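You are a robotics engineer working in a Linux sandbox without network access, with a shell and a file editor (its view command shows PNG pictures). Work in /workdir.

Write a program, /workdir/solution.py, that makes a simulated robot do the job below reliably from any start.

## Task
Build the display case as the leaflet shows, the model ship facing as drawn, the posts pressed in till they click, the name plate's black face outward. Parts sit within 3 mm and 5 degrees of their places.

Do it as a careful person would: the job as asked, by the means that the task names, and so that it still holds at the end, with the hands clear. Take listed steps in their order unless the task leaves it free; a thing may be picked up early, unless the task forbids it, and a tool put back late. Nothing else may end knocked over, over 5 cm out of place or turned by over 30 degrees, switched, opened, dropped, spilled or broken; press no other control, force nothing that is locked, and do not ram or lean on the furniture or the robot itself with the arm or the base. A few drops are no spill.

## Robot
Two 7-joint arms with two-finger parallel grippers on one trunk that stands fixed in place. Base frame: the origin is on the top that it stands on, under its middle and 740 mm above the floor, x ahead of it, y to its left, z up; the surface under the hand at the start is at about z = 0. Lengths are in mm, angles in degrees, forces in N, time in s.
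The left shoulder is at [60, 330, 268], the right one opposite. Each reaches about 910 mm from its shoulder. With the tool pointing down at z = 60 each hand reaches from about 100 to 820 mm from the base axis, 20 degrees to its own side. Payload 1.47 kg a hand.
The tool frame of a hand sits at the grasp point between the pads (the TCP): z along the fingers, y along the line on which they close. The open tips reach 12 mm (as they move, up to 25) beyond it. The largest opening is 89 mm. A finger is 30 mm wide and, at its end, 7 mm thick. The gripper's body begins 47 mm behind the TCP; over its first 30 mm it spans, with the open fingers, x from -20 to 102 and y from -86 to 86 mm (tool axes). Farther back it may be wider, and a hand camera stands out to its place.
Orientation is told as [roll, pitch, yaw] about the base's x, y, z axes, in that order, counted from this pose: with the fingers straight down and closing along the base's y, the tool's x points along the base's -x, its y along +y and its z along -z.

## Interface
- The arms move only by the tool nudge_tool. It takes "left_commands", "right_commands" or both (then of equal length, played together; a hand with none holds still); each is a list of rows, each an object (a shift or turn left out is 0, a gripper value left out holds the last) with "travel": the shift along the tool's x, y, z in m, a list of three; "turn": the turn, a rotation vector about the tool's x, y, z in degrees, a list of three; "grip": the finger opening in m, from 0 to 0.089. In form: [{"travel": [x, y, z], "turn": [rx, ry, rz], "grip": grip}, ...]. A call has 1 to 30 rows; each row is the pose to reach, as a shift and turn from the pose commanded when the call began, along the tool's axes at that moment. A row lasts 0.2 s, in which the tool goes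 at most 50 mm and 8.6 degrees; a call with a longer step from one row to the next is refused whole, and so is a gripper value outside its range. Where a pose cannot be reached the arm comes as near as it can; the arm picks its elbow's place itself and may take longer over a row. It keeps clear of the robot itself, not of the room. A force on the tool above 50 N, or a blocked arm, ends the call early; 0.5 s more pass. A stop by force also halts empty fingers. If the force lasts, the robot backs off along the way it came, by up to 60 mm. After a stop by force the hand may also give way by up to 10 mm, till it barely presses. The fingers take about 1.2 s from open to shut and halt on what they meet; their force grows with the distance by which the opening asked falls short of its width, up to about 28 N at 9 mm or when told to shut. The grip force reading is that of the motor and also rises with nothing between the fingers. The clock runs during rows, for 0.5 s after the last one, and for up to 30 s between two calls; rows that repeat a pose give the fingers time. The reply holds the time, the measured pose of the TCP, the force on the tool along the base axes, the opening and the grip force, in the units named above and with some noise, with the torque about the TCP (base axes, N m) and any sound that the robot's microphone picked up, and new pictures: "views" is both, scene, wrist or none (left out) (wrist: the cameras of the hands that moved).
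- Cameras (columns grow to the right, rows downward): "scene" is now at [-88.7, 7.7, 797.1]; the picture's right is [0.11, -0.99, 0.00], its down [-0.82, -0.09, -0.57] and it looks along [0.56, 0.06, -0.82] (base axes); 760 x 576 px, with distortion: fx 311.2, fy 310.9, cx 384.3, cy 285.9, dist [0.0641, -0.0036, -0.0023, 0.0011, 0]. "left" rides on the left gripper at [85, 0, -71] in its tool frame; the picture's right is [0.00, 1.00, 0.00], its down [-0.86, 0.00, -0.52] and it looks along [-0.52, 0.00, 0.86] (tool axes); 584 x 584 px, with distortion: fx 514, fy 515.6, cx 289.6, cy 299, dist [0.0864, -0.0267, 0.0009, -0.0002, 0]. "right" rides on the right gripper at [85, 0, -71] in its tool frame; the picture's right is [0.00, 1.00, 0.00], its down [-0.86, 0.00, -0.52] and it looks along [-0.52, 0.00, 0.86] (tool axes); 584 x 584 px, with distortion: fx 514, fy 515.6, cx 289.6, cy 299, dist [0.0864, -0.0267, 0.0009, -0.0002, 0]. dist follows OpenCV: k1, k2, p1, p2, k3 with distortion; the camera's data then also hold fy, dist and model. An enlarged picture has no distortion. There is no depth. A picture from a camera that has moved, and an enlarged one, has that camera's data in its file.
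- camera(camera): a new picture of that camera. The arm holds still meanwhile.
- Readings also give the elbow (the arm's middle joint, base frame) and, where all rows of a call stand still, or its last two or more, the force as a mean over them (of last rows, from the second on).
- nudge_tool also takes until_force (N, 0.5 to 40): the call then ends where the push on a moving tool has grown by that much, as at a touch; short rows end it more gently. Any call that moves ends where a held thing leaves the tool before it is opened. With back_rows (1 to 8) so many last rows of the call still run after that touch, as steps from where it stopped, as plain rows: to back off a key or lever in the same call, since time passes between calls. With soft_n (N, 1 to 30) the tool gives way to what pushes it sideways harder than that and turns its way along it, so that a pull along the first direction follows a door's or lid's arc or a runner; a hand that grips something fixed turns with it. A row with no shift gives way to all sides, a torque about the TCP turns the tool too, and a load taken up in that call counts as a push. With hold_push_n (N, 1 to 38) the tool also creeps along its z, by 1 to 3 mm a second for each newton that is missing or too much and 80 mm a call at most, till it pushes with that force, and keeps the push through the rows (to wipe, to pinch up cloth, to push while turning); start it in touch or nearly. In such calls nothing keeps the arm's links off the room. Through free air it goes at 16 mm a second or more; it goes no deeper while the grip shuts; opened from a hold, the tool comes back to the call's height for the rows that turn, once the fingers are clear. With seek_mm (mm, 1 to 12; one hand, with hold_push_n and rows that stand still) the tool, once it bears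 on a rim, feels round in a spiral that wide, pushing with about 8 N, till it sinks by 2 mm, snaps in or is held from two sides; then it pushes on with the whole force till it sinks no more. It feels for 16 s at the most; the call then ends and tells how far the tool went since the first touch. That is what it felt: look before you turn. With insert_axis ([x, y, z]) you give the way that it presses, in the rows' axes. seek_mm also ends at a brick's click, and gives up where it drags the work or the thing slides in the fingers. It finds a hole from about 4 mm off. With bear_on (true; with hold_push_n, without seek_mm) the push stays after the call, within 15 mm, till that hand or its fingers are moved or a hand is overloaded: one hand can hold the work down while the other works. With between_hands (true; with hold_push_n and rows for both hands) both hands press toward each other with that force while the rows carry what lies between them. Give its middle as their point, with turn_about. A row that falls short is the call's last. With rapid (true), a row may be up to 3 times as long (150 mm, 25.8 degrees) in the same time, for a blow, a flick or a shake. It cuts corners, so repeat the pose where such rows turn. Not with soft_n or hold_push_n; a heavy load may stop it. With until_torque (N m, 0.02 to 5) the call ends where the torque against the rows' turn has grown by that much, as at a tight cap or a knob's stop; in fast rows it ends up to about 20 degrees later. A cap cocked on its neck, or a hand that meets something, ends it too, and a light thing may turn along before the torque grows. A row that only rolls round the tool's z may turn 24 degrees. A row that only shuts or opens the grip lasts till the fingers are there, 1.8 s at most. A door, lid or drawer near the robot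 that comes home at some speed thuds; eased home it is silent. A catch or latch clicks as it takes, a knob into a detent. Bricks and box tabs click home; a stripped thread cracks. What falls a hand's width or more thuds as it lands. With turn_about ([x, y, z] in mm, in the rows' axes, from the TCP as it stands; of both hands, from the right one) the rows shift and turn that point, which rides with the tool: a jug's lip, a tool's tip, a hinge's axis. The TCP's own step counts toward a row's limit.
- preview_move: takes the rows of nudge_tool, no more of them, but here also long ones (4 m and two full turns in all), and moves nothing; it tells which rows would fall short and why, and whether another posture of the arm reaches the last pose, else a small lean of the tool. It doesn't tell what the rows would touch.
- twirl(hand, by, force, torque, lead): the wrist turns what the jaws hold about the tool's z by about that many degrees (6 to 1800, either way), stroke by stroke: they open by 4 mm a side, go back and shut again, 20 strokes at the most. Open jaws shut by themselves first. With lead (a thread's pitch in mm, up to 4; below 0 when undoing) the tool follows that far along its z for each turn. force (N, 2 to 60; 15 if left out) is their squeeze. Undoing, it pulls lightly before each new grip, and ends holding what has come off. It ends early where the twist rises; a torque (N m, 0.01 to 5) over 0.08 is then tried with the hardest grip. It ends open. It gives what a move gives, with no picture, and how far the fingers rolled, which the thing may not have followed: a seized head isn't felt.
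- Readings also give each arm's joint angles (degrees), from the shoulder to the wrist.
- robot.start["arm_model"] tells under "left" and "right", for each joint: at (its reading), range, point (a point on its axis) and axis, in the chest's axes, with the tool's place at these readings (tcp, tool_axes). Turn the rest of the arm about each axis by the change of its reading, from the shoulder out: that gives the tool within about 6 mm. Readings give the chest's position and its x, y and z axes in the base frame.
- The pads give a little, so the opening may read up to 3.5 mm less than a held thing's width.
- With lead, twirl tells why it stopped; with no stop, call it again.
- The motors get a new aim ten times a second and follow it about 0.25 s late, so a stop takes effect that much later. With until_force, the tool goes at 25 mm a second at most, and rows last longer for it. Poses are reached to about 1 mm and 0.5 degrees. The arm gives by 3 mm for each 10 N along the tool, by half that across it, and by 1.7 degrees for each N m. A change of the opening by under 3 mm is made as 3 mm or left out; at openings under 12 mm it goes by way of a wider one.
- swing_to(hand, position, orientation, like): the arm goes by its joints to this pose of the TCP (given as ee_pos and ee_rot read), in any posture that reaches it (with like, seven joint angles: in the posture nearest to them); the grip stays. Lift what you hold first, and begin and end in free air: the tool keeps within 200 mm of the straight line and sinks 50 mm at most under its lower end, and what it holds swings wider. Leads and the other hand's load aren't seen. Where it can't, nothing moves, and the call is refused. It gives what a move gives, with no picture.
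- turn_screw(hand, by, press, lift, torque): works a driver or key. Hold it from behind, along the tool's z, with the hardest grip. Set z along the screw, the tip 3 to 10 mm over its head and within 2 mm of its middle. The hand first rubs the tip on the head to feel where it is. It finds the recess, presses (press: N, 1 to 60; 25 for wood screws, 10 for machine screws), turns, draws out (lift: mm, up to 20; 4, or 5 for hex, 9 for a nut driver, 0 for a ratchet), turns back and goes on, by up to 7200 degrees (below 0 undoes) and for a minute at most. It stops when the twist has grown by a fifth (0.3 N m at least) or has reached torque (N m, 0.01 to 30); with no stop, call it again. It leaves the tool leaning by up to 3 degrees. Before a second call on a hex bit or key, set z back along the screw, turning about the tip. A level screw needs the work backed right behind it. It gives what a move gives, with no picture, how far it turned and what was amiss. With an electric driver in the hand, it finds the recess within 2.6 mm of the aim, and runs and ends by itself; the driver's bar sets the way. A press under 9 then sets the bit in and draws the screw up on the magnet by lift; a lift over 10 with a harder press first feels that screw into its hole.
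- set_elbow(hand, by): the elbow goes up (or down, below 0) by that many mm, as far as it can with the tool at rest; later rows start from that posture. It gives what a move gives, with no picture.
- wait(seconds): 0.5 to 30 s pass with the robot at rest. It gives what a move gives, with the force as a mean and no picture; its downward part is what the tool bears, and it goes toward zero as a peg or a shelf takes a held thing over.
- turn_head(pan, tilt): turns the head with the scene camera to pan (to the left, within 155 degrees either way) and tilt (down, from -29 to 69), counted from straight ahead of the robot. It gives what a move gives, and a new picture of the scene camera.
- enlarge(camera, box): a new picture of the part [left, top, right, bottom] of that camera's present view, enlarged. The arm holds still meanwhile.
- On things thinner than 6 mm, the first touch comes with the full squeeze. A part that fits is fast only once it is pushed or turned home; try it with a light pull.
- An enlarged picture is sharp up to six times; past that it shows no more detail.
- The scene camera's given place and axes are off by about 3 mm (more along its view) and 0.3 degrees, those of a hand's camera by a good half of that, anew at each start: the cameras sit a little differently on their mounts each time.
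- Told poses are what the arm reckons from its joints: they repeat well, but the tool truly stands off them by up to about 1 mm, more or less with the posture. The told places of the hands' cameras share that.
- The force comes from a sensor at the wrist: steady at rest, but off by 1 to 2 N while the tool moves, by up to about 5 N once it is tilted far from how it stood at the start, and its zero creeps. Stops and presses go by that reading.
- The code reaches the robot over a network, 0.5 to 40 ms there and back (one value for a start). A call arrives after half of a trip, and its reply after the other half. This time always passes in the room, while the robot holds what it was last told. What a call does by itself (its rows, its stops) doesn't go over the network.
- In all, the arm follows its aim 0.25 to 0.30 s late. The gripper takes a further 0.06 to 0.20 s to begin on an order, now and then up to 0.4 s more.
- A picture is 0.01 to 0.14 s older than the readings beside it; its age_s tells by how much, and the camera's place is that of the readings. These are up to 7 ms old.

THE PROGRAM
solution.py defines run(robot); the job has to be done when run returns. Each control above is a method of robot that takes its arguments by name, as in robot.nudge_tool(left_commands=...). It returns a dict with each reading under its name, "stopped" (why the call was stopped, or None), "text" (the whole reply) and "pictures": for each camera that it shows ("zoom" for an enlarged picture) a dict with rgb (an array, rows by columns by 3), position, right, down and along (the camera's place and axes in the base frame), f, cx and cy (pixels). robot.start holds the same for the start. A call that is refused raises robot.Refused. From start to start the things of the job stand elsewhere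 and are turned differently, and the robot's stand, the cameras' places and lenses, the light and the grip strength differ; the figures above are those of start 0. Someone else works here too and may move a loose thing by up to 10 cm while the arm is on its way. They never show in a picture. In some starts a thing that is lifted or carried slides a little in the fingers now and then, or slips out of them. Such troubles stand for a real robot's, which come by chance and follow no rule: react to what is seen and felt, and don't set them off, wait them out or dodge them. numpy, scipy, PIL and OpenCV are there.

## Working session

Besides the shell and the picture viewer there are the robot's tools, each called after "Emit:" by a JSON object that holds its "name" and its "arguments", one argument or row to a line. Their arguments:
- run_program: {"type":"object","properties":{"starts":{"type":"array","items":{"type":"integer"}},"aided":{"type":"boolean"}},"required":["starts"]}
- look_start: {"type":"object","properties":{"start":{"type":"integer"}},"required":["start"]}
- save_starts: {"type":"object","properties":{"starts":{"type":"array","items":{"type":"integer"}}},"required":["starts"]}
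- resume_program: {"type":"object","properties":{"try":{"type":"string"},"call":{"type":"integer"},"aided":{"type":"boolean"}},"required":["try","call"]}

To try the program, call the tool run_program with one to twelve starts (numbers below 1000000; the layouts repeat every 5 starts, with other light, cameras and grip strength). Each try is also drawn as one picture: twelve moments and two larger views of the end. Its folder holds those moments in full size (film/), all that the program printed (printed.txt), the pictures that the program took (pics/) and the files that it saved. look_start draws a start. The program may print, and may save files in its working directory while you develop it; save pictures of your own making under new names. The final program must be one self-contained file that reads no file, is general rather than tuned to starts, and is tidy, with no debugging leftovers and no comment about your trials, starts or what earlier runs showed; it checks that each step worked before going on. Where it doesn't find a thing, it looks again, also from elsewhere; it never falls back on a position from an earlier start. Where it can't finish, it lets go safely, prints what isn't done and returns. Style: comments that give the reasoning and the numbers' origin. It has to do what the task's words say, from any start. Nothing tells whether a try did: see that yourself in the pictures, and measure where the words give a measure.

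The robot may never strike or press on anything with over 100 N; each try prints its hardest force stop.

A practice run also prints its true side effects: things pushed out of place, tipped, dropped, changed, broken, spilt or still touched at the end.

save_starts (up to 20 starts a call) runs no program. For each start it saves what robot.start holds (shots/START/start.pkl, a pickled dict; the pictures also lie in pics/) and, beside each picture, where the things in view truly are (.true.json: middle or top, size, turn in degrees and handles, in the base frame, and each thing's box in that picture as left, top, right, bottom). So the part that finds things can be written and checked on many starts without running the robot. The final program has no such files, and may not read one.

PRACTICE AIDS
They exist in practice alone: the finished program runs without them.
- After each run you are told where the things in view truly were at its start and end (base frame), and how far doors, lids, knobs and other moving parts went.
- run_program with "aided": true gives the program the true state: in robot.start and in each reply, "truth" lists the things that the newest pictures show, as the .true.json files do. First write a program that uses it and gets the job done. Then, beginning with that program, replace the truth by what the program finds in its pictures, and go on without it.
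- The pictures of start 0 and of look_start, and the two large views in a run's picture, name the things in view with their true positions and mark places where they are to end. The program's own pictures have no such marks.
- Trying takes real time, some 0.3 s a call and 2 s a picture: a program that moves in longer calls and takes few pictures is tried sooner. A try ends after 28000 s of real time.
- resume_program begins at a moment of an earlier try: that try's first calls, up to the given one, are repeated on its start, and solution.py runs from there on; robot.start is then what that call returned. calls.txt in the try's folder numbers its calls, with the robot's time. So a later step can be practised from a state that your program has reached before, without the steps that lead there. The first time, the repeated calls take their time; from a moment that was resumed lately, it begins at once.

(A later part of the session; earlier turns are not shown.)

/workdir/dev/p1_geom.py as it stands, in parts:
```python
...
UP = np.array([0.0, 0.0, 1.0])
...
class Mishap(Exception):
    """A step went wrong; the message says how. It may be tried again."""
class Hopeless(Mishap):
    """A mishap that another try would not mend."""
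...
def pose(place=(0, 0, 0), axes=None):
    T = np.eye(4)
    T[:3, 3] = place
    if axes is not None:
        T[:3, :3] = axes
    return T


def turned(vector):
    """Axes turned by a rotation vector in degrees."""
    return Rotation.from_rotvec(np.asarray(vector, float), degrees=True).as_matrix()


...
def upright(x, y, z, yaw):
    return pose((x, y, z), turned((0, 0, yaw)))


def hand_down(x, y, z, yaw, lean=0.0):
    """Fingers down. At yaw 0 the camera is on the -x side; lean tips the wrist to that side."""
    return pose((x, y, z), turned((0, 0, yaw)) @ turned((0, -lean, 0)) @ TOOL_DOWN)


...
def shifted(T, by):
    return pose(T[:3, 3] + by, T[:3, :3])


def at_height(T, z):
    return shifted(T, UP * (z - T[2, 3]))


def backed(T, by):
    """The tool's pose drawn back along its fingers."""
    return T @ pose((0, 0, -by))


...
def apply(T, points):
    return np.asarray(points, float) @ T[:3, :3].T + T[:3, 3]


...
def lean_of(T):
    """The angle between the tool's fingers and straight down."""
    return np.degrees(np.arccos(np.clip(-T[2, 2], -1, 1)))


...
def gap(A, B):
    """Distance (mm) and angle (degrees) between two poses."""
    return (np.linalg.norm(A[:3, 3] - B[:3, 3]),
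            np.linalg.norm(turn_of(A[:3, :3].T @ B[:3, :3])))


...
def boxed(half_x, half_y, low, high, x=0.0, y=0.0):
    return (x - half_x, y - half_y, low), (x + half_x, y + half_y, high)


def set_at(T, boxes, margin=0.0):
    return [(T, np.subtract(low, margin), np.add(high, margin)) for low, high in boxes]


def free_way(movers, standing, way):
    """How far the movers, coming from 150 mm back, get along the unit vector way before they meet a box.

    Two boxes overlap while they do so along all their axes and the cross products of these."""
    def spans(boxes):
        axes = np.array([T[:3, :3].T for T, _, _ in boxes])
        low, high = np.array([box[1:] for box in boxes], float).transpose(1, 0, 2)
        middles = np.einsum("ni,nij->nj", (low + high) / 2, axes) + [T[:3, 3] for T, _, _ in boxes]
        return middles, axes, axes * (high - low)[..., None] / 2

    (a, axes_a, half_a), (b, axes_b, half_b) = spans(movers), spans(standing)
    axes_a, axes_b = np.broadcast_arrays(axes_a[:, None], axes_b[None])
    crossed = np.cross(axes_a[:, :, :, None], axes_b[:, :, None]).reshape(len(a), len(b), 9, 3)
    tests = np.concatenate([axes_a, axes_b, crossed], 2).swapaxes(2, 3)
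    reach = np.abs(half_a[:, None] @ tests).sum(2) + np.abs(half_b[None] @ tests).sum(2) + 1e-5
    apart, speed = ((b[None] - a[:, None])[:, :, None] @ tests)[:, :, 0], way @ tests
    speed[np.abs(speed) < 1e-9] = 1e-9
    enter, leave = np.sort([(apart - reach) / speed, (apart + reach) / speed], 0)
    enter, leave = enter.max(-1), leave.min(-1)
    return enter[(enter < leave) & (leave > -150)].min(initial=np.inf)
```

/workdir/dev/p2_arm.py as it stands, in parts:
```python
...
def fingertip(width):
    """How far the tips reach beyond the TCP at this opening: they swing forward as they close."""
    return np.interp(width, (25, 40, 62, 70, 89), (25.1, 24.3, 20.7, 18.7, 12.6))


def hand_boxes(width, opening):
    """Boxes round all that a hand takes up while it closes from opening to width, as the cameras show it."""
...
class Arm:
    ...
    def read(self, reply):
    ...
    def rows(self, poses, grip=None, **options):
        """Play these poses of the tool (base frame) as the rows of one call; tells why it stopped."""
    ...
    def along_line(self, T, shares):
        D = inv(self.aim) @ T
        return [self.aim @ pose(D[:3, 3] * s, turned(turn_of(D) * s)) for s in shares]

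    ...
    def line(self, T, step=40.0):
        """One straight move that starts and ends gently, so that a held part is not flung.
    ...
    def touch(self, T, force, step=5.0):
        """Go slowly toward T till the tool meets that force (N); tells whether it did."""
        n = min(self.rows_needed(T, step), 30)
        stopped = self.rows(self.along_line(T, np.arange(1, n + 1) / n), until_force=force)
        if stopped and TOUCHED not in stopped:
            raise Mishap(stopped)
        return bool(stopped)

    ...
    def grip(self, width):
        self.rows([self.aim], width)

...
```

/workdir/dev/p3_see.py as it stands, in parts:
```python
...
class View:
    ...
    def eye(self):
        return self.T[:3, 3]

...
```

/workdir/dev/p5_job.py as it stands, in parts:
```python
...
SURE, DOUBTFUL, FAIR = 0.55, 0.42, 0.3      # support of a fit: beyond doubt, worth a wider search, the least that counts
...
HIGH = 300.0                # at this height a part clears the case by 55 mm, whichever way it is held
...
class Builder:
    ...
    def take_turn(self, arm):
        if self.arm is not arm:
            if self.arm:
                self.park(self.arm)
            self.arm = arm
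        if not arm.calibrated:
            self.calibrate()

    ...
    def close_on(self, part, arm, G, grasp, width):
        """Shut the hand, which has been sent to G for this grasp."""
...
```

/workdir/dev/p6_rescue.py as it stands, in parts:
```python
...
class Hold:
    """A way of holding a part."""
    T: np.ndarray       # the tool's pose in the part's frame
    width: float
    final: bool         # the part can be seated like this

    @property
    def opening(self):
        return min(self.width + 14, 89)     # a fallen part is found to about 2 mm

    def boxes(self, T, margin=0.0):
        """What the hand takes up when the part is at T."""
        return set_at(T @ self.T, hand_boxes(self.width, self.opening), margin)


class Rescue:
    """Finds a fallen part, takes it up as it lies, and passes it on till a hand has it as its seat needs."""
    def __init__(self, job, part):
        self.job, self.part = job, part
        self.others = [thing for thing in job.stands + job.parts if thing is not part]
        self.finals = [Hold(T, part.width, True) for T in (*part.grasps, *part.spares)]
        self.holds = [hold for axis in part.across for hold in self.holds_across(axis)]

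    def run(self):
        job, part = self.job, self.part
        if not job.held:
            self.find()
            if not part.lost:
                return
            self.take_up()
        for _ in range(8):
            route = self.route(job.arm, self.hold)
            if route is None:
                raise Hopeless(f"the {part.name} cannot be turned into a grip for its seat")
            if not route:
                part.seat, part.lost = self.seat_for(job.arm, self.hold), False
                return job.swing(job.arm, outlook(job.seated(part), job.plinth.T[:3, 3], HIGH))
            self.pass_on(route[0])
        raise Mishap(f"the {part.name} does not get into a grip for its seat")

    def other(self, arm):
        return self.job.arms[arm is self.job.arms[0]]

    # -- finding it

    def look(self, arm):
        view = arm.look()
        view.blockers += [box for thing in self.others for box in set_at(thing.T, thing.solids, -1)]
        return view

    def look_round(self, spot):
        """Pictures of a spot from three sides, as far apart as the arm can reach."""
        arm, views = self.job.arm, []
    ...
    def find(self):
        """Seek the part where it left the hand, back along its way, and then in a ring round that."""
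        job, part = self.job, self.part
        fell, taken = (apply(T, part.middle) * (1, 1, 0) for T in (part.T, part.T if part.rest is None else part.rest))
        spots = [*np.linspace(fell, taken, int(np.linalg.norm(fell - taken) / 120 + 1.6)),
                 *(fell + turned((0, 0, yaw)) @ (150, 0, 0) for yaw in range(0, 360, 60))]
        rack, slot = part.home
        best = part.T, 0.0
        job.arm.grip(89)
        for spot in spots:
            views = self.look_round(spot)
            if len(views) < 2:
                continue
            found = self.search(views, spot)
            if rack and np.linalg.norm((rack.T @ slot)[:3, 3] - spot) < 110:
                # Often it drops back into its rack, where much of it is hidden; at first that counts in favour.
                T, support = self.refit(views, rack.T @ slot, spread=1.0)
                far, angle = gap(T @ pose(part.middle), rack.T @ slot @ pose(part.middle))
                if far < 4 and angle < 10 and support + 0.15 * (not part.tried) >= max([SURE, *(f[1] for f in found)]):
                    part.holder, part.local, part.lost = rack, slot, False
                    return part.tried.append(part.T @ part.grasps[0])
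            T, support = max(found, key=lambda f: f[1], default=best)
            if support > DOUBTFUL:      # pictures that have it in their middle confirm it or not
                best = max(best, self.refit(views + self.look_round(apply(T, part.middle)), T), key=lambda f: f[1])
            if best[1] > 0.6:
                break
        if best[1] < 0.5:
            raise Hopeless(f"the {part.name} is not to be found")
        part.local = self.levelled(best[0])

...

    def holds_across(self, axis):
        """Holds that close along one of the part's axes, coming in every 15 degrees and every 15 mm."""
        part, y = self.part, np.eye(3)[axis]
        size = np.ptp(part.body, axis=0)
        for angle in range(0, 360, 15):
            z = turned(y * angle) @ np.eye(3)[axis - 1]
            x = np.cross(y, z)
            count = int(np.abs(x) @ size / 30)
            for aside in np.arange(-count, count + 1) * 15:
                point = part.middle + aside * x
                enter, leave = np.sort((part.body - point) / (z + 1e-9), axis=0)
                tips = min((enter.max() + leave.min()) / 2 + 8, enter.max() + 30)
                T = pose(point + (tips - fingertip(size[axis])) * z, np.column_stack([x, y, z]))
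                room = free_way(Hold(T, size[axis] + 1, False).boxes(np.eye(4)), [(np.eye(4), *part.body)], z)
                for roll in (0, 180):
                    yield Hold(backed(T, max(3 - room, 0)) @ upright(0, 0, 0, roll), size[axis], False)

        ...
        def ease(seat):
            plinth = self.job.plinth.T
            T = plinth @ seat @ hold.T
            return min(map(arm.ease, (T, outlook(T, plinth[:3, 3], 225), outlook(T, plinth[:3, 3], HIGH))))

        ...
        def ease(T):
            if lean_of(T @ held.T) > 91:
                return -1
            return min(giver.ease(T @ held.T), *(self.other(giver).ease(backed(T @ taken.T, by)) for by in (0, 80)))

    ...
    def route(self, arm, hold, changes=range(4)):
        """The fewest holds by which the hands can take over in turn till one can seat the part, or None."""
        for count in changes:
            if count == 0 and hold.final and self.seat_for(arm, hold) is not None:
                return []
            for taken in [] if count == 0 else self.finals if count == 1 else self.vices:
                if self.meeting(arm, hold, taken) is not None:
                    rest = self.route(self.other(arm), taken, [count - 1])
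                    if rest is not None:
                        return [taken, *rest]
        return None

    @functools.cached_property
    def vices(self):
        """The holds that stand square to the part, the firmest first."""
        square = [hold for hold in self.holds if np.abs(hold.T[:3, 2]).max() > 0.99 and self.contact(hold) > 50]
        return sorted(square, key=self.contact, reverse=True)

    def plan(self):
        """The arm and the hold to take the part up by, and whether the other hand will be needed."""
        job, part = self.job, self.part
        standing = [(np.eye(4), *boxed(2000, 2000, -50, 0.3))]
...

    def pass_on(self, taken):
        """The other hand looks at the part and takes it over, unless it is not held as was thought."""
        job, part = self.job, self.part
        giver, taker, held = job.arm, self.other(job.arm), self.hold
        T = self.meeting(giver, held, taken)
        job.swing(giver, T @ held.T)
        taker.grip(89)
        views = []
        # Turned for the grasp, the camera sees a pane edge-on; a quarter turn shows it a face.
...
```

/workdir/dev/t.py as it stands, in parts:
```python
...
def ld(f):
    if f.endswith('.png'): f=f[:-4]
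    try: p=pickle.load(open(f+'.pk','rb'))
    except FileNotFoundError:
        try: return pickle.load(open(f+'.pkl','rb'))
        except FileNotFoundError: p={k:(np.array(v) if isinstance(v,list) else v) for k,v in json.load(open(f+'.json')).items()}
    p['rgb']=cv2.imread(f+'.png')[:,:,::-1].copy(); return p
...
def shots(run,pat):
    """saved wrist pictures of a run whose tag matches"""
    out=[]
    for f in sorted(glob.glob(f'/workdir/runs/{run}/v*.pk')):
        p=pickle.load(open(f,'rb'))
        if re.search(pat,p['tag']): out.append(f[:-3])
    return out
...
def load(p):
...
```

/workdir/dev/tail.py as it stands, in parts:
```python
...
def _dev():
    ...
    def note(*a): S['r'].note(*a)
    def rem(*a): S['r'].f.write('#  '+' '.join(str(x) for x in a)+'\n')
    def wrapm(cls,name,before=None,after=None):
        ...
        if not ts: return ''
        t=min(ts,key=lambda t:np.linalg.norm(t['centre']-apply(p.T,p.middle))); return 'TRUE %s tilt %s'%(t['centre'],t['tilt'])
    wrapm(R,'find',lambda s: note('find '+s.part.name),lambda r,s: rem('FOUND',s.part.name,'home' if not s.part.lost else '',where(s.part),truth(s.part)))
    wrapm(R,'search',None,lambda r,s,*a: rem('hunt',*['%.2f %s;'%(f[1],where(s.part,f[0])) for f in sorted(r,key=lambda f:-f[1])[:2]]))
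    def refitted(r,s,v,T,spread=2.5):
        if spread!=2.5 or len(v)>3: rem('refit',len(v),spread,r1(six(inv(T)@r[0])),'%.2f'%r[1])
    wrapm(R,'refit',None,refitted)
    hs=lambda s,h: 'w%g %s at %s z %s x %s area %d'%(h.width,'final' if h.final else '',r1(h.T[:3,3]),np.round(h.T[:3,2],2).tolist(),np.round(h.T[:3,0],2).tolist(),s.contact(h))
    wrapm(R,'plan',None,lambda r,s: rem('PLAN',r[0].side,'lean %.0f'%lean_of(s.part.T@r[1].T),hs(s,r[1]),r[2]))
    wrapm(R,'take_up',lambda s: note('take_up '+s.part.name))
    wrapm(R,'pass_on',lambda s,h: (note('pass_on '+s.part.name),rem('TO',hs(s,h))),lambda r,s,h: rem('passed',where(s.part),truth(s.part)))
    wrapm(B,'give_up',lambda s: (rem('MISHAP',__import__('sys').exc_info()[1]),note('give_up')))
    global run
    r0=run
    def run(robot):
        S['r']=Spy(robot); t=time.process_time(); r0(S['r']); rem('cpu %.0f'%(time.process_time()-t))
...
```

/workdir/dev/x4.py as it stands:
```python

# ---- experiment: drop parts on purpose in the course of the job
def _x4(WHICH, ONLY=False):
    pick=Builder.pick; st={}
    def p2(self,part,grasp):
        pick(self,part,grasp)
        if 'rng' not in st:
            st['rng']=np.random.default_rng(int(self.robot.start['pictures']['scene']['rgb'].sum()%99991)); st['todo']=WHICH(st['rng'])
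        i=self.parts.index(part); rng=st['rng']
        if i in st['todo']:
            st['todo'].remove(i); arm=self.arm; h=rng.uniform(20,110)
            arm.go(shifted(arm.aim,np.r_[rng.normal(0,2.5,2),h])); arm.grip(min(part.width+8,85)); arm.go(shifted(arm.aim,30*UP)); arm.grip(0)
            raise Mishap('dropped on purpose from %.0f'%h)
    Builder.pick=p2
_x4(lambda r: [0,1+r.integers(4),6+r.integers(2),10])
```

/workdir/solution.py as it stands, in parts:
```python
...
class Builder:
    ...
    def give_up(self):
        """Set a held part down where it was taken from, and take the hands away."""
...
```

View /tmp/m.png

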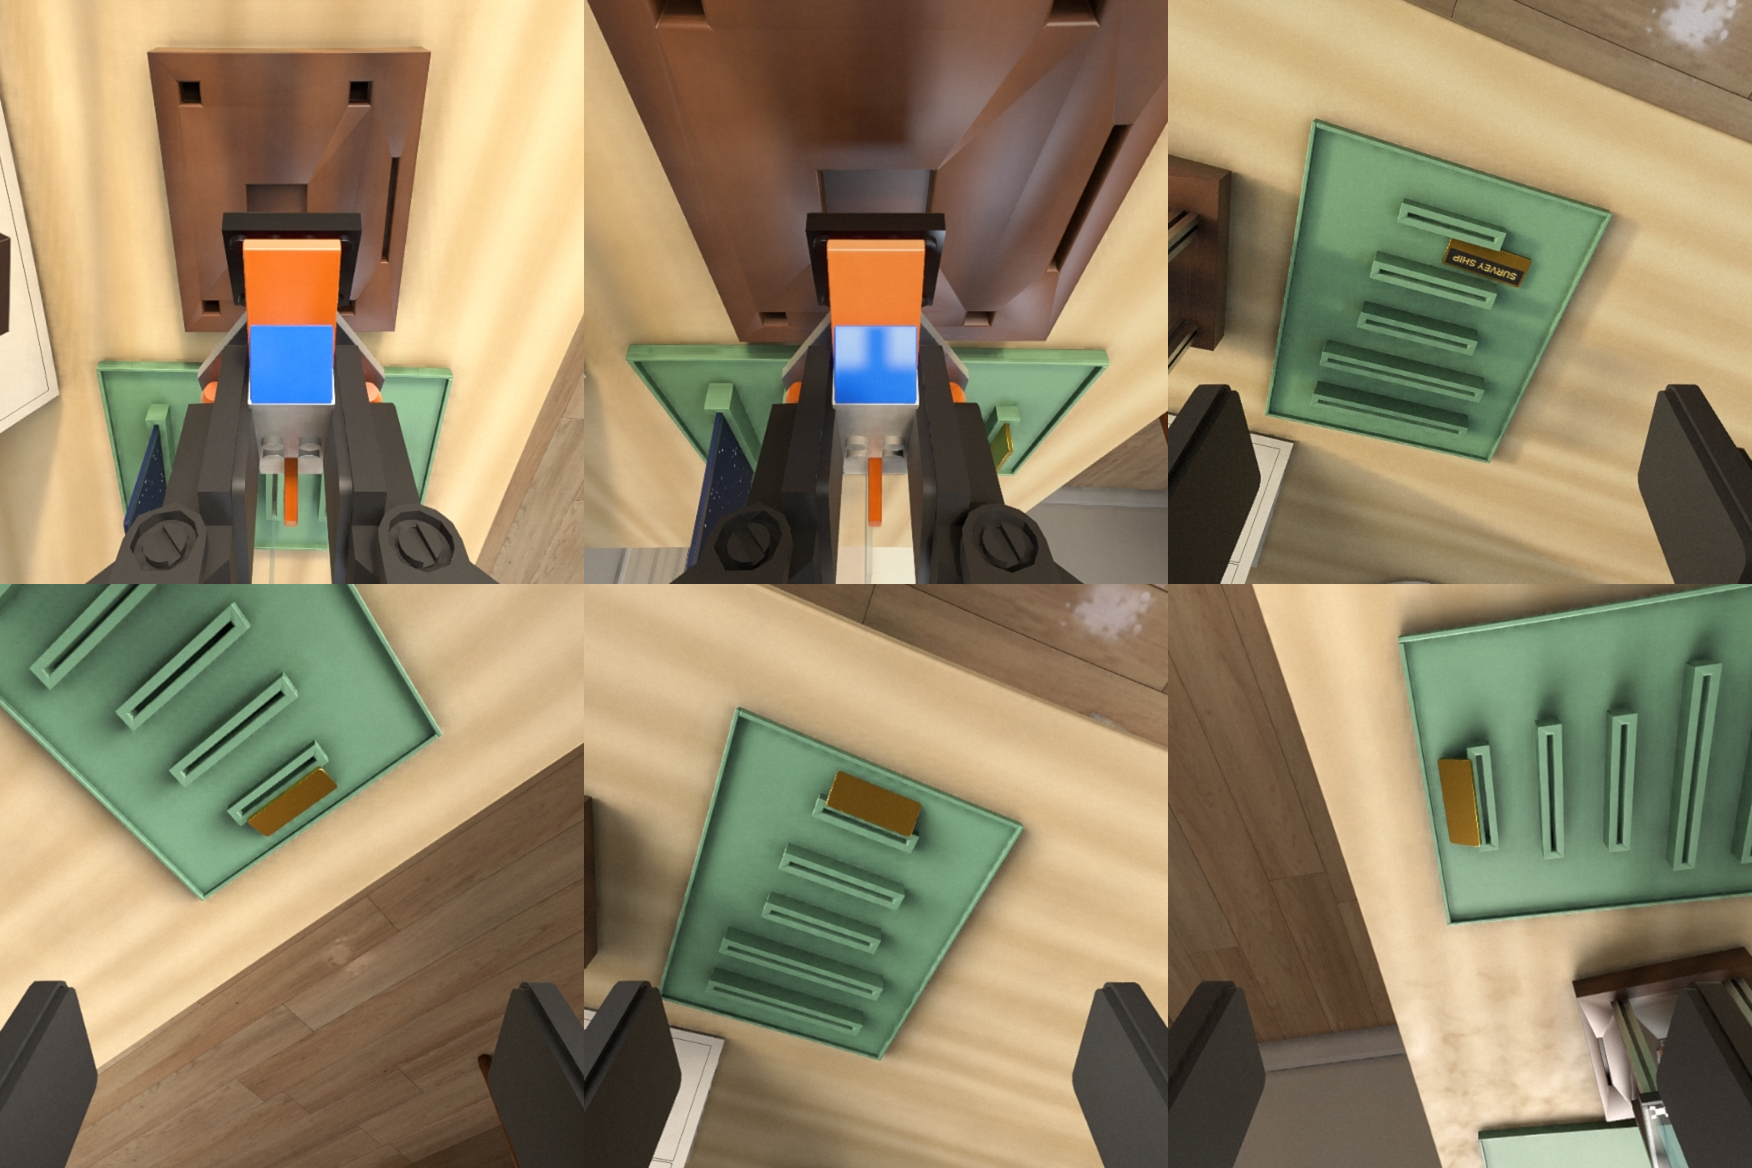

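```bash
cd /workdir; python3 - <<'E'
def sub(f,a,b,n=1):
    s=open(f).read(); assert s.count(a)>=1,(f,a); open(f,'w').write(s.replace(a,b) if n==0 else s.replace(a,b,n))
f='/workdir/dev/p1_geom.py'
sub(f,'''def free_way(movers, standing, way):
    """How far the movers, coming from 150 mm back, get along the unit vector way before they meet a box.
''','''def free_way(movers, standing, way, start=-150.0):
    """How far the movers, coming from start, get along the unit vector way before they meet a box.
''')
sub(f,'(leave > -150)','(leave > start)')
f='/workdir/dev/p6_rescue.py'
s=open(f).read()
s=s.replace('''    final: bool         # the part can be seated like this

    @property
    def opening(self):
        return min(self.width + 14, 89)     # a fallen part is found to about 2 mm
''','''    final: bool = False     # the part can be seated like this
    play: float = 14.0      # of the open fingers; a fallen part is found to about 2 mm

    @property
    def opening(self):
        return min(self.width + self.play, 89)
''').replace('''    T: np.ndarray       # the tool's''','''    T: np.ndarray           # the tool's''')
s=s.replace('''        self.holds = [hold for axis in part.across for hold in self.holds_across(axis)]
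''','''        self.holds = list(self.holds_by(15, 5))
        self.square = sorted((hold for hold in self.holds_by(90, 15) if self.contact(hold) > 50),
                             key=self.contact, reverse=True)
        # What the hand has to keep clear of: by 2 mm at the sides, and just barely from above.
        self.standing = [(np.eye(4), *boxed(2000, 2000, -50, 0.3))] + [
            box for thing in self.others for box in set_at(thing.T, thing.solids or [thing.body], (2, 2, 0.3))]
''')
a=s.index('    def holds_across('); b=s.index('    @property\n    def hold(self)')
s=s[:a]+'''    def holds_by(self, degrees, step):
        """Holds that close along the part's axes, coming in every so many degrees and every step mm."""
        part = self.part
        size = np.ptp(part.body, axis=0)
        for axis, angle in itertools.product(part.across, range(0, 360, degrees)):
            y = np.eye(3)[axis]
            z = turned(y * angle) @ np.eye(3)[axis - 1]
            x = np.cross(y, z)
            half = np.abs(x) @ size / 2
            count = (half + 10) // step
            for aside in np.arange(-count, count + 1) * step:
                # The tips go 8 mm past the middle of what lies ahead, and 30 mm deep at most.
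                ahead = part.middle + np.clip(aside, 1 - half, half - 1) * x
                enter, leave = np.sort((part.body - ahead) / (z + 1e-9), axis=0)
                tips = min((enter.max() + leave.min()) / 2 + 8, enter.max() + 30)
                T = pose(part.middle + aside * x + (tips - fingertip(size[axis])) * z, np.column_stack([x, y, z]))
                room = free_way(Hold(T, size[axis] + 1).boxes(np.eye(4)), [(np.eye(4), *part.body)], z)
                for roll in (0, 180):
                    yield Hold(backed(T, max(3 - room, 0)) @ upright(0, 0, 0, roll), size[axis])

    def contact(self, hold):
        """The area (mm2) in which a pad meets the part; its outermost 2 mm at each side do not count."""
        x, z = np.meshgrid(np.arange(-12.75, 13, 0.5), fingertip(hold.width) - np.arange(0.25, 25, 0.5))
        points = apply(hold.T, np.stack([x, 0 * x, z], -1))
        return ((points > self.part.body[0]) & (points < self.part.body[1])).all(-1).sum() / 4

'''+s[b:]
s=s.replace('self.finals if count == 1 else self.vices','self.finals if count == 1 else self.square')
a=s.index('    @functools.cached_property\n    def vices'); b=s.index('    def pass_on(')
s=s[:a]+'''    def grabs(self, T):
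        """Ways to take the part as it lies at T, as (cost, hold, the tool's poses)."""
        for hold in self.finals + self.holds:
            G = T @ hold.T
            if lean_of(G) < 65:
                short = max(-free_way(hold.boxes(T), self.standing, G[:3, 2]), 0)
                hold = Hold(backed(hold.T, short), hold.width, hold.final)
                area = 400 - 40 * short if hold.final else self.contact(hold)
                if area > 18:
                    yield 3000 / area, hold, [T @ hold.T]

    def scoops(self, T):
        """The like for a pane that lies flat: a finger goes under a raised edge and tips it up about the far one."""
        part = self.part
        for square, lean, depth in itertools.product(self.square, (60, 50, 40), (16, 10)):
            G, z = T @ square.T, square.T[:3, 2]
            if square.width > 5 or not 60 < lean_of(G) < 105:
                continue
            length = np.abs(z) @ np.ptp(part.body, axis=0)
            near = square.T[:3, 3] + z * ((part.middle - square.T[:3, 3]) @ z - length / 2)
            hold = Hold(pose(near + z * (depth - fingertip(square.width)), square.T[:3, :3]), square.width, play=24)
            near, far = apply(T, [near, near + z * length])
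            turn = G[:3, 0] * np.sign(G[2, 1]) * (lean_of(G) - lean)
            arc = [far + turned(turn * share) @ (near - far) for share in np.linspace(0, 1, 12)]
            G = pose(far, turned(turn)) @ pose(-far) @ T @ hold.T
            G = shifted(G, G[:3, 1] * np.sign(G[2, 1]) * (hold.play / 2 - 2.5))     # the edge 2.5 mm off the lower pad
            path = [shifted(G, edge - arc[-1]) for edge in arc]
            hand = set_at(path[0], hand_boxes(hold.opening, hold.opening))
            if free_way(hand, self.standing + [(T, *part.body)], G[:3, 2]) > 0:
                yield 300 - 2 * lean - 5 * depth, hold, path

    def plan(self):
        """The arm, hold and poses to take the part up by, and whether the other hand will be needed; or None."""
        job, part, options = self.job, self.part, []
        for cost, hold, path in (*self.grabs(part.T), *self.scoops(part.T)):
            # Over the trays and the plinth the room is known to be free; the leaflet stands beyond them.
            camera_and_wrist = apply(path[0], [(100, 0, -80), (0, 0, -200)])[:, None, :2]
            out = np.linalg.norm(camera_and_wrist - [thing.T[:2, 3] for thing in job.stands], axis=2).min(1).sum()
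            tried = sum(far < 12 and angle < 20 for far, angle in (gap(path[0], T) for T in part.tried))
            cost += lean_of(path[0]) + out / 10 + 60 * tried
            options += [(cost + 20 * (arm is not job.arm), arm, hold, path) for arm in job.arms]
        least, best = np.inf, None
        for cost, arm, hold, path in sorted(options, key=lambda option: option[0]):
            poses = path[0], path[-1], at_height(path[-1], HIGH), at_height(backed(path[0], 60), HIGH)
            if cost < least and all(arm.ease(T) > 5 for T in poses):
                route = self.route(arm, hold, [count for count in range(3) if cost + 40 * count < least])
                if route is not None:
                    least, best = cost + 40 * len(route), (arm, hold, path, bool(route))
        return best

    # -- handling it

    def approach(self, arm, G):
        """Come down to 60 mm before G, and then along the fingers to 5 mm before it, feeling the way."""
        self.job.swing(arm, at_height(backed(G, 60), HIGH))
        if arm.touch(backed(G, 60), 6, step=10) or arm.touch(backed(G, 5), 6):
            raise Mishap(f"the hand met something on the way to the {self.part.name}")

    def take_up(self, arm, hold, path, both):
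        job, part, G = self.job, self.part, path[0]
        if both and not self.other(arm).calibrated:
            job.take_turn(self.other(arm))
        job.take_turn(arm)
        part.tried.append(G)
        arm.grip(hold.opening)
        self.approach(arm, G)
        # A flat part offers 3 mm to take it by. Then the fingertips feel for what it lies on, and
        # rise from there by as much as they will swing forward in closing.
        swing = fingertip(hold.width) - fingertip(hold.opening)
        feel = not hold.final and self.contact(hold) < 150
        if arm.touch(backed(G, -swing - 2 if feel else 0), 4, step=1.5):
            arm.line(backed(arm.aim, swing + 0.4))
        if path[1:] and arm.rows(path[1:], until_force=8):
            raise Mishap(f"the {part.name} is caught")
        job.close_on(part, arm, path[-1], hold.T, hold.width)
        arm.line(shifted(arm.aim, 30 * UP), step=8)
        arm.line(at_height(arm.aim, HIGH), step=25)

    def drag(self):
        """Slide a part that is hemmed in to where it can be taken, under the shut fingertips."""
        arm, part = self.job.arm, self.part
        level = [way * (1, 1, 0) for way in np.vstack([part.T[:3, :3].T, -part.T[:3, :3].T]) if abs(way[2]) < 0.3]
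        for far, way in itertools.product((25, 45, 65), level):
            T = shifted(part.T, far * way)
            if (free_way(set_at(part.T, [part.body], -1), [(S, low + 2 - UP * 2, high - 2 + UP) for S, low, high in self.standing[1:]], way, 0) < far + 2
                    or not any(cost < 70 for cost, _, _ in self.grabs(T)) and not any(self.scoops(T))):
                continue
            yaw = np.degrees(np.arctan2(way[1], way[0]))
            hands = [hand_down(*apply(part.T, part.middle) + UP * fingertip(0), yaw + turn) for turn in (0, 180)]
            G = max(hands, key=lambda H: min(arm.ease(H), arm.ease(shifted(H, far * way))))
            arm.grip(0)
            self.approach(arm, backed(G, 10))
            if arm.touch(backed(G, -3), 3, step=2):
                arm.rows(arm.along_line(shifted(arm.aim, far * way), np.linspace(0, 1, 20)), hold_push_n=4)
                part.local = T
            return arm.line(backed(arm.T, 60), step=15)
        raise Hopeless(f"the {part.name} lies where the fingers cannot get hold of it")

'''+s[b:]
s=s.replace('''        if not job.held:
            self.find()
            if not part.lost:
                return
            self.take_up()
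        for _ in range(8):
            route = self.route(job.arm, self.hold)
''','''        for _ in range(10):
            if not job.held:
                self.find()
                if not part.lost:
                    return
                plan = self.plan()
                self.take_up(*plan) if plan else self.drag()
                continue
            route = self.route(job.arm, self.hold)
''')
s=s.replace("if best[1] < 0.5:","if best[1] < DOUBTFUL:")
s=s.replace('''(part.T, part.T if part.rest is None else part.rest))''','''(part.T, part.T if part.rest is None else part.rest))''')
open(f,'w').write(s)
f='/workdir/dev/tail.py'
sub(f,"lambda r,s: rem('PLAN',r[0].side,'lean %.0f'%lean_of(s.part.T@r[1].T),hs(s,r[1]),r[2]))","lambda r,s: r and rem('PLAN',r[0].side,'lean %.0f'%lean_of(r[2][0]),hs(s,r[1]),'scoop' if len(r[2])>1 else '',r[3]))")
sub(f,"wrapm(R,'take_up',lambda s: note('take_up '+s.part.name))","wrapm(R,'take_up',lambda s,*a: note('take_up '+s.part.name)); wrapm(R,'drag',lambda s,*a: note('drag '+s.part.name))")
E
cat > /tmp/r4.py <<'E'
exec(open('/workdir/dev/t.py').read())
class Rb: start=pickle.load(open('/workdir/shots/0/start.pkl','rb'))
r1=lambda v: np.round(v,1).tolist()
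hs=lambda s,h: 'w%g %s at %s z %s x %s area %d'%(h.width,'final' if h.final else '',r1(h.T[:3,3]),np.round(h.T[:3,2],2).tolist(),np.round(h.T[:3,0],2).tolist(),s.contact(h))
def case(i,place,tilt,yaw=0,run='021_start0'):
    """part i lying in the pane tray's frame"""
    global B
    B=Builder(Rb); p=ld(shots(run,'pick star')[0]); load(p); part=B.parts[i]
    for q in B.parts[5:i]: q.holder,q.local=B.plinth,q.seats[0]
    part.holder=None; part.local=B.pane_tray.T@pose(place,turned((0,0,yaw))@turned((tilt,0,0)))@pose(-part.middle)
    B.arm=B.arms[1]; t0=time.time(); R=Rescue(B,part); t1=time.time(); P=R.plan()
    print(part.name,place,tilt,'%.0f+%.0fs'%(t1-t0,time.time()-t1),end=' ')
    if not P: print('none'); return R
    arm,h,path,both=P; print(arm.side,'lean %.0f..%.0f'%(lean_of(path[0]),lean_of(path[-1])),r1(path[0][:3,3]),r1(path[-1][:3,3]),r1(path[0][:3,2]),hs(R,h),*['\n     -> '+hs(R,x) for x in R.route(arm,h)],flush=True)
    return R
if __name__=='__main__':
  case(10,(-30,-66,6.5),-90); case(10,(0,-66,6.5),-90); case(10,(0,-102,12),-62); case(10,(0,-87,16.5),90); case(10,(0,-160,1.5),90)
  case(8,(0,0,22.5),90); case(8,(0,87,22.5),-90); case(8,(0,115,15),-108); case(5,(0,125,13),-104); case(8,(10,20,22.5),90,20)
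E
dev/mk; OMP_NUM_THREADS=1 timeout 570 python3 /tmp/r4.py
```

```text
name plate (-30, -66, 6.5) -90 1+10s none
name plate (0, -66, 6.5) -90 1+3s none
name plate (0, -102, 12) -62 1+4s right lean 2..2 [556.7, -208.4, 30.1] [556.7, -208.4, 30.1] [0.0, 0.0, -1.0] w60  at [0.0, -20.3, 12.2] z [0.0, 0.87, -0.5] x [0.0, -0.5, -0.87] area 30 
     -> w3  at [0.0, 0.0, -5.1] z [-0.0, 0.0, 1.0] x [1.0, 0.0, 0.0] area 520 
     -> w60 final at [-0.0, -9.4, 31.7] z [0.0, 0.26, -0.97] x [-0.0, -0.97, -0.26] area 35
name plate (0, -87, 16.5) 90 1+34s right lean 0..0 [527.3, -209.9, 36.4] [527.3, -209.9, 36.4] [0.0, 0.0, -1.0] w60  at [0.0, 19.8, 7.0] z [0.0, -1.0, 0.0] x [0.0, -0.0, -1.0] area 50 
     -> w3  at [0.0, 0.0, -5.1] z [-0.0, 0.0, 1.0] x [1.0, 0.0, 0.0] area 520 
     -> w60 final at [-0.0, -9.4, 31.7] z [0.0, 0.26, -0.97] x [-0.0, -0.97, -0.26] area 35
name plate (0, -160, 1.5) 90 1+6s right lean 0..0 [604.7, -196.0, 25.4] [604.7, -196.0, 25.4] [0.0, -0.0, -1.0] w24  at [10.0, 23.8, 12.0] z [-0.0, -1.0, 0.0] x [-1.0, 0.0, 0.0] area 78 
     -> w60 final at [-0.0, -9.4, 31.7] z [0.0, 0.26, -0.97] x [-0.0, -0.97, -0.26] area 35
wide pane (0, 0, 22.5) 90 1+3s right lean 50..50 [493.6, -275.6, 39.6] [492.2, -248.3, 114.8] [-0.0, 0.8, -0.6] w3  at [-73.6, 0.0, 90.0] z [1.0, 0.0, 0.0] x [0.0, 0.0, -1.0] area 130 
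     -> w3 final at [0.0, 0.0, 78.0] z [0.0, 0.0, -1.0] x [-1.0, 0.0, 0.0] area 650
wide pane (0, 87, 22.5) -90 1+4s right lean 50..50 [305.1, -161.0, 39.6] [326.2, -159.9, 97.4] [0.8, 0.0, -0.6] w3  at [60.0, 0.0, 105.1] z [0.0, 0.0, -1.0] x [-1.0, 0.0, -0.0] area 115 
     -> w3  at [-53.6, 0.0, 75.0] z [1.0, 0.0, 0.0] x [0.0, 0.0, -1.0] area 650 
     -> w3 final at [0.0, 0.0, 78.0] z [0.0, 0.0, -1.0] x [-1.0, 0.0, 0.0] area 650
wide pane (0, 115, 15) -108 1+2s right lean 40..40 [378.7, -277.4, 46.7] [351.0, -278.8, 87.8] [-0.6, -0.0, -0.8] w3  at [-60.0, 0.0, -15.1] z [-0.0, 0.0, 1.0] x [1.0, 0.0, 0.0] area 115 
     -> w3 final at [0.0, 0.0, 78.0] z [0.0, 0.0, -1.0] x [-1.0, 0.0, 0.0] area 650
star backdrop (0, 125, 13) -104 1+2s none
wide pane (10, 20, 22.5) 90 1+2s right lean 40..40 [451.2, -145.1, 40.3] [421.5, -157.6, 109.2] [-0.6, -0.2, -0.8] w3  at [45.0, 0.0, 105.1] z [0.0, 0.0, -1.0] x [-1.0, 0.0, -0.0] area 260 
     -> w3  at [-53.6, 0.0, 75.0] z [1.0, 0.0, 0.0] x [0.0, 0.0, -1.0] area 650 
     -> w3 final at [0.0, 0.0, 78.0] z [0.0, 0.0, -1.0] x [-1.0, 0.0, 0.0] area 650
```

```bash
cd /workdir; python3 - <<'E'
f='/workdir/dev/p6_rescue.py'
s=open(f).read()
s=s.replace('''        # What the hand has to keep clear of: by 2 mm at the sides, and just barely from above.
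        self.standing = [(np.eye(4), *boxed(2000, 2000, -50, 0.3))] + [
            box for thing in self.others for box in set_at(thing.T, thing.solids or [thing.body], (2, 2, 0.3))]
''','''        self.standing = self.obstacles((2, 2, 0.3))     # the hand keeps 2 mm off their sides, and may all but touch their tops
''')
s=s.replace('''    # -- finding it
''','''    def obstacles(self, margin):
        table = set_at(np.eye(4), [boxed(2000, 2000, -50, 0)], margin)
        return table + [box for thing in self.others for box in set_at(thing.T, thing.solids or [thing.body], margin)]

    # -- finding it
''')
s=s.replace("yield 300 - 2 * lean - 5 * depth, hold, path","yield 400 - 4 * lean + 20000 / self.contact(hold), hold, path      # a steep pad would push it away")
a=s.index('    def drag(self):'); b=s.index('    def pass_on(')
s=s[:a]+'''    def drag(self):
        """Slide a part that is hemmed in to where it can be taken, under the shut fingertips."""
        arm, part, shift = self.job.arm, self.part, self.way_out()
        yaw = np.degrees(np.arctan2(shift[1], shift[0]))
        hands = [hand_down(*apply(part.T, part.middle) + UP * fingertip(0), yaw + turn) for turn in (0, 180)]
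        G = max(hands, key=lambda H: min(arm.ease(H), arm.ease(shifted(H, shift))))
        arm.grip(0)
        self.approach(arm, backed(G, 10))
        if arm.touch(backed(G, -3), 3, step=2):
            arm.rows(arm.along_line(shifted(arm.aim, shift), np.linspace(0, 1, 20)), hold_push_n=4)
            part.local = shifted(part.T, shift)
        arm.line(backed(arm.T, 60), step=15)

'''+s[b:]
s=s.replace('''    # -- handling it
''','''    def way_out(self):
        """The shortest free shift along the part's level edges after which it can be taken."""
        part = self.part
        ways = [side * way * (1, 1, 0) for way in part.T[:3, :3].T if abs(way[2]) < 0.3 for side in (1, -1)]
        for far, way in itertools.product((25, 45, 65), ways):
            T = shifted(part.T, far * way)
            if free_way(set_at(part.T, [part.body], -1), self.obstacles((0, 0, -2)), way, start=0) > far + 2:
                if any(cost < 70 for cost, _, _ in self.grabs(T)) or any(self.scoops(T)):
                    return far * way
        raise Hopeless(f"the {part.name} lies where the fingers cannot get hold of it")

    # -- handling it
''')
open(f,'w').write(s)
E
sed -i "s/if not P: print('none'); return R/if not P:\n        try: print('none',R.way_out(),'%.0fs'%(time.time()-t1))\n        except Mishap as m: print(m)\n        return R/" /tmp/r4.py
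dev/mk; OMP_NUM_THREADS=1 timeout 570 python3 /tmp/r4.py | grep -v -- '->'
```

```text
name plate (-30, -66, 6.5) -90 1+11s none [  1.25 -24.97  -0.  ] 15s
name plate (0, -66, 6.5) -90 1+3s none [-2.25 44.94  0.  ] 8s
name plate (0, -102, 12) -62 1+3s right lean 2..2 [556.7, -208.4, 30.1] [556.7, -208.4, 30.1] [0.0, 0.0, -1.0] w60  at [0.0, -20.3, 12.2] z [0.0, 0.87, -0.5] x [0.0, -0.5, -0.87] area 30 
name plate (0, -87, 16.5) 90 1+36s right lean 0..0 [527.3, -209.9, 36.4] [527.3, -209.9, 36.4] [0.0, 0.0, -1.0] w60  at [0.0, 19.8, 7.0] z [0.0, -1.0, 0.0] x [0.0, -0.0, -1.0] area 50 
name plate (0, -160, 1.5) 90 1+6s right lean 0..0 [604.7, -196.0, 25.4] [604.7, -196.0, 25.4] [0.0, -0.0, -1.0] w24  at [10.0, 23.8, 12.0] z [-0.0, -1.0, 0.0] x [-1.0, 0.0, 0.0] area 78 
wide pane (0, 0, 22.5) 90 1+3s right lean 50..50 [478.6, -276.4, 39.6] [477.2, -249.1, 114.8] [-0.0, 0.8, -0.6] w3  at [-73.6, 0.0, 75.0] z [1.0, 0.0, 0.0] x [0.0, 0.0, -1.0] area 260 
wide pane (0, 87, 22.5) -90 1+5s left lean 60..60 [303.0, -176.1, 38.4] [315.1, -175.5, 83.4] [0.9, 0.0, -0.5] w3  at [45.0, 0.0, 105.1] z [0.0, 0.0, -1.0] x [-1.0, 0.0, -0.0] area 260 
wide pane (0, 115, 15) -108 1+2s right lean 40..40 [378.0, -262.4, 46.7] [350.3, -263.8, 87.8] [-0.6, -0.0, -0.8] w3  at [-45.0, 0.0, -15.1] z [-0.0, 0.0, 1.0] x [1.0, 0.0, 0.0] area 260 
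star backdrop (0, 125, 13) -104 1+2s none [-1.25 24.97  0.  ] 4s
wide pane (10, 20, 22.5) 90 1+3s right lean 40..40 [451.2, -145.1, 40.3] [421.5, -157.6, 109.2] [-0.6, -0.2, -0.8] w3  at [45.0, 0.0, 105.1] z [0.0, 0.0, -1.0] x [-1.0, 0.0, -0.0] area 260 
```

```bash
cd /workdir; python3 - <<'E'
f='/workdir/dev/p6_rescue.py'
s=open(f).read()
a=s.index('            # Over the trays and the plinth the room'); b=s.index('            options += [(cost + 20')
s=s[:a]+'''            # The camera and the wrist are best kept over the trays or the plinth: the leaflet stands
            # somewhere beyond them, and within 330 mm of the base the robot's own body is near.
            ends = apply(path[0], [(100, 0, -80), (0, 0, -200)])[:, :2]
            out = np.linalg.norm(ends[:, None] - [thing.T[:2, 3] for thing in job.stands], axis=2).min(1)
            inward = np.maximum(330 - np.linalg.norm(ends, axis=1), 0)
            tried = sum(far < 12 and angle < 20 for far, angle in (gap(path[0], T) for T in part.tried))
            cost += lean_of(path[0]) + (out / 10 + inward).sum() + 60 * tried
'''+s[b:]
open(f,'w').write(s)
f='/workdir/dev/x4.py'
s=open(f).read()
s=s.replace('rng.normal(0,2.5,2)','rng.normal(0,SD,2)').replace('def _x4(WHICH, ONLY=False):','def _x4(WHICH, SD=2.5):')
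s=s[:s.index('    Builder.pick=p2')]+'''    Builder.pick=p2
    fi=Builder.fit_in
    def f2(self,part):
        try: fi(self,part)
        except Hopeless as m: print('HOPELESS',m); self.robot.note('hopeless',m); self.give_up()
    Builder.fit_in=f2
'''
open(f,'w').write(s)
E
dev/mk; cat dev/x4.py >> solution.py; echo '_x4(lambda r: [5,6+r.integers(2),8,10],4)' >> solution.py
```

```text
(no output)
```

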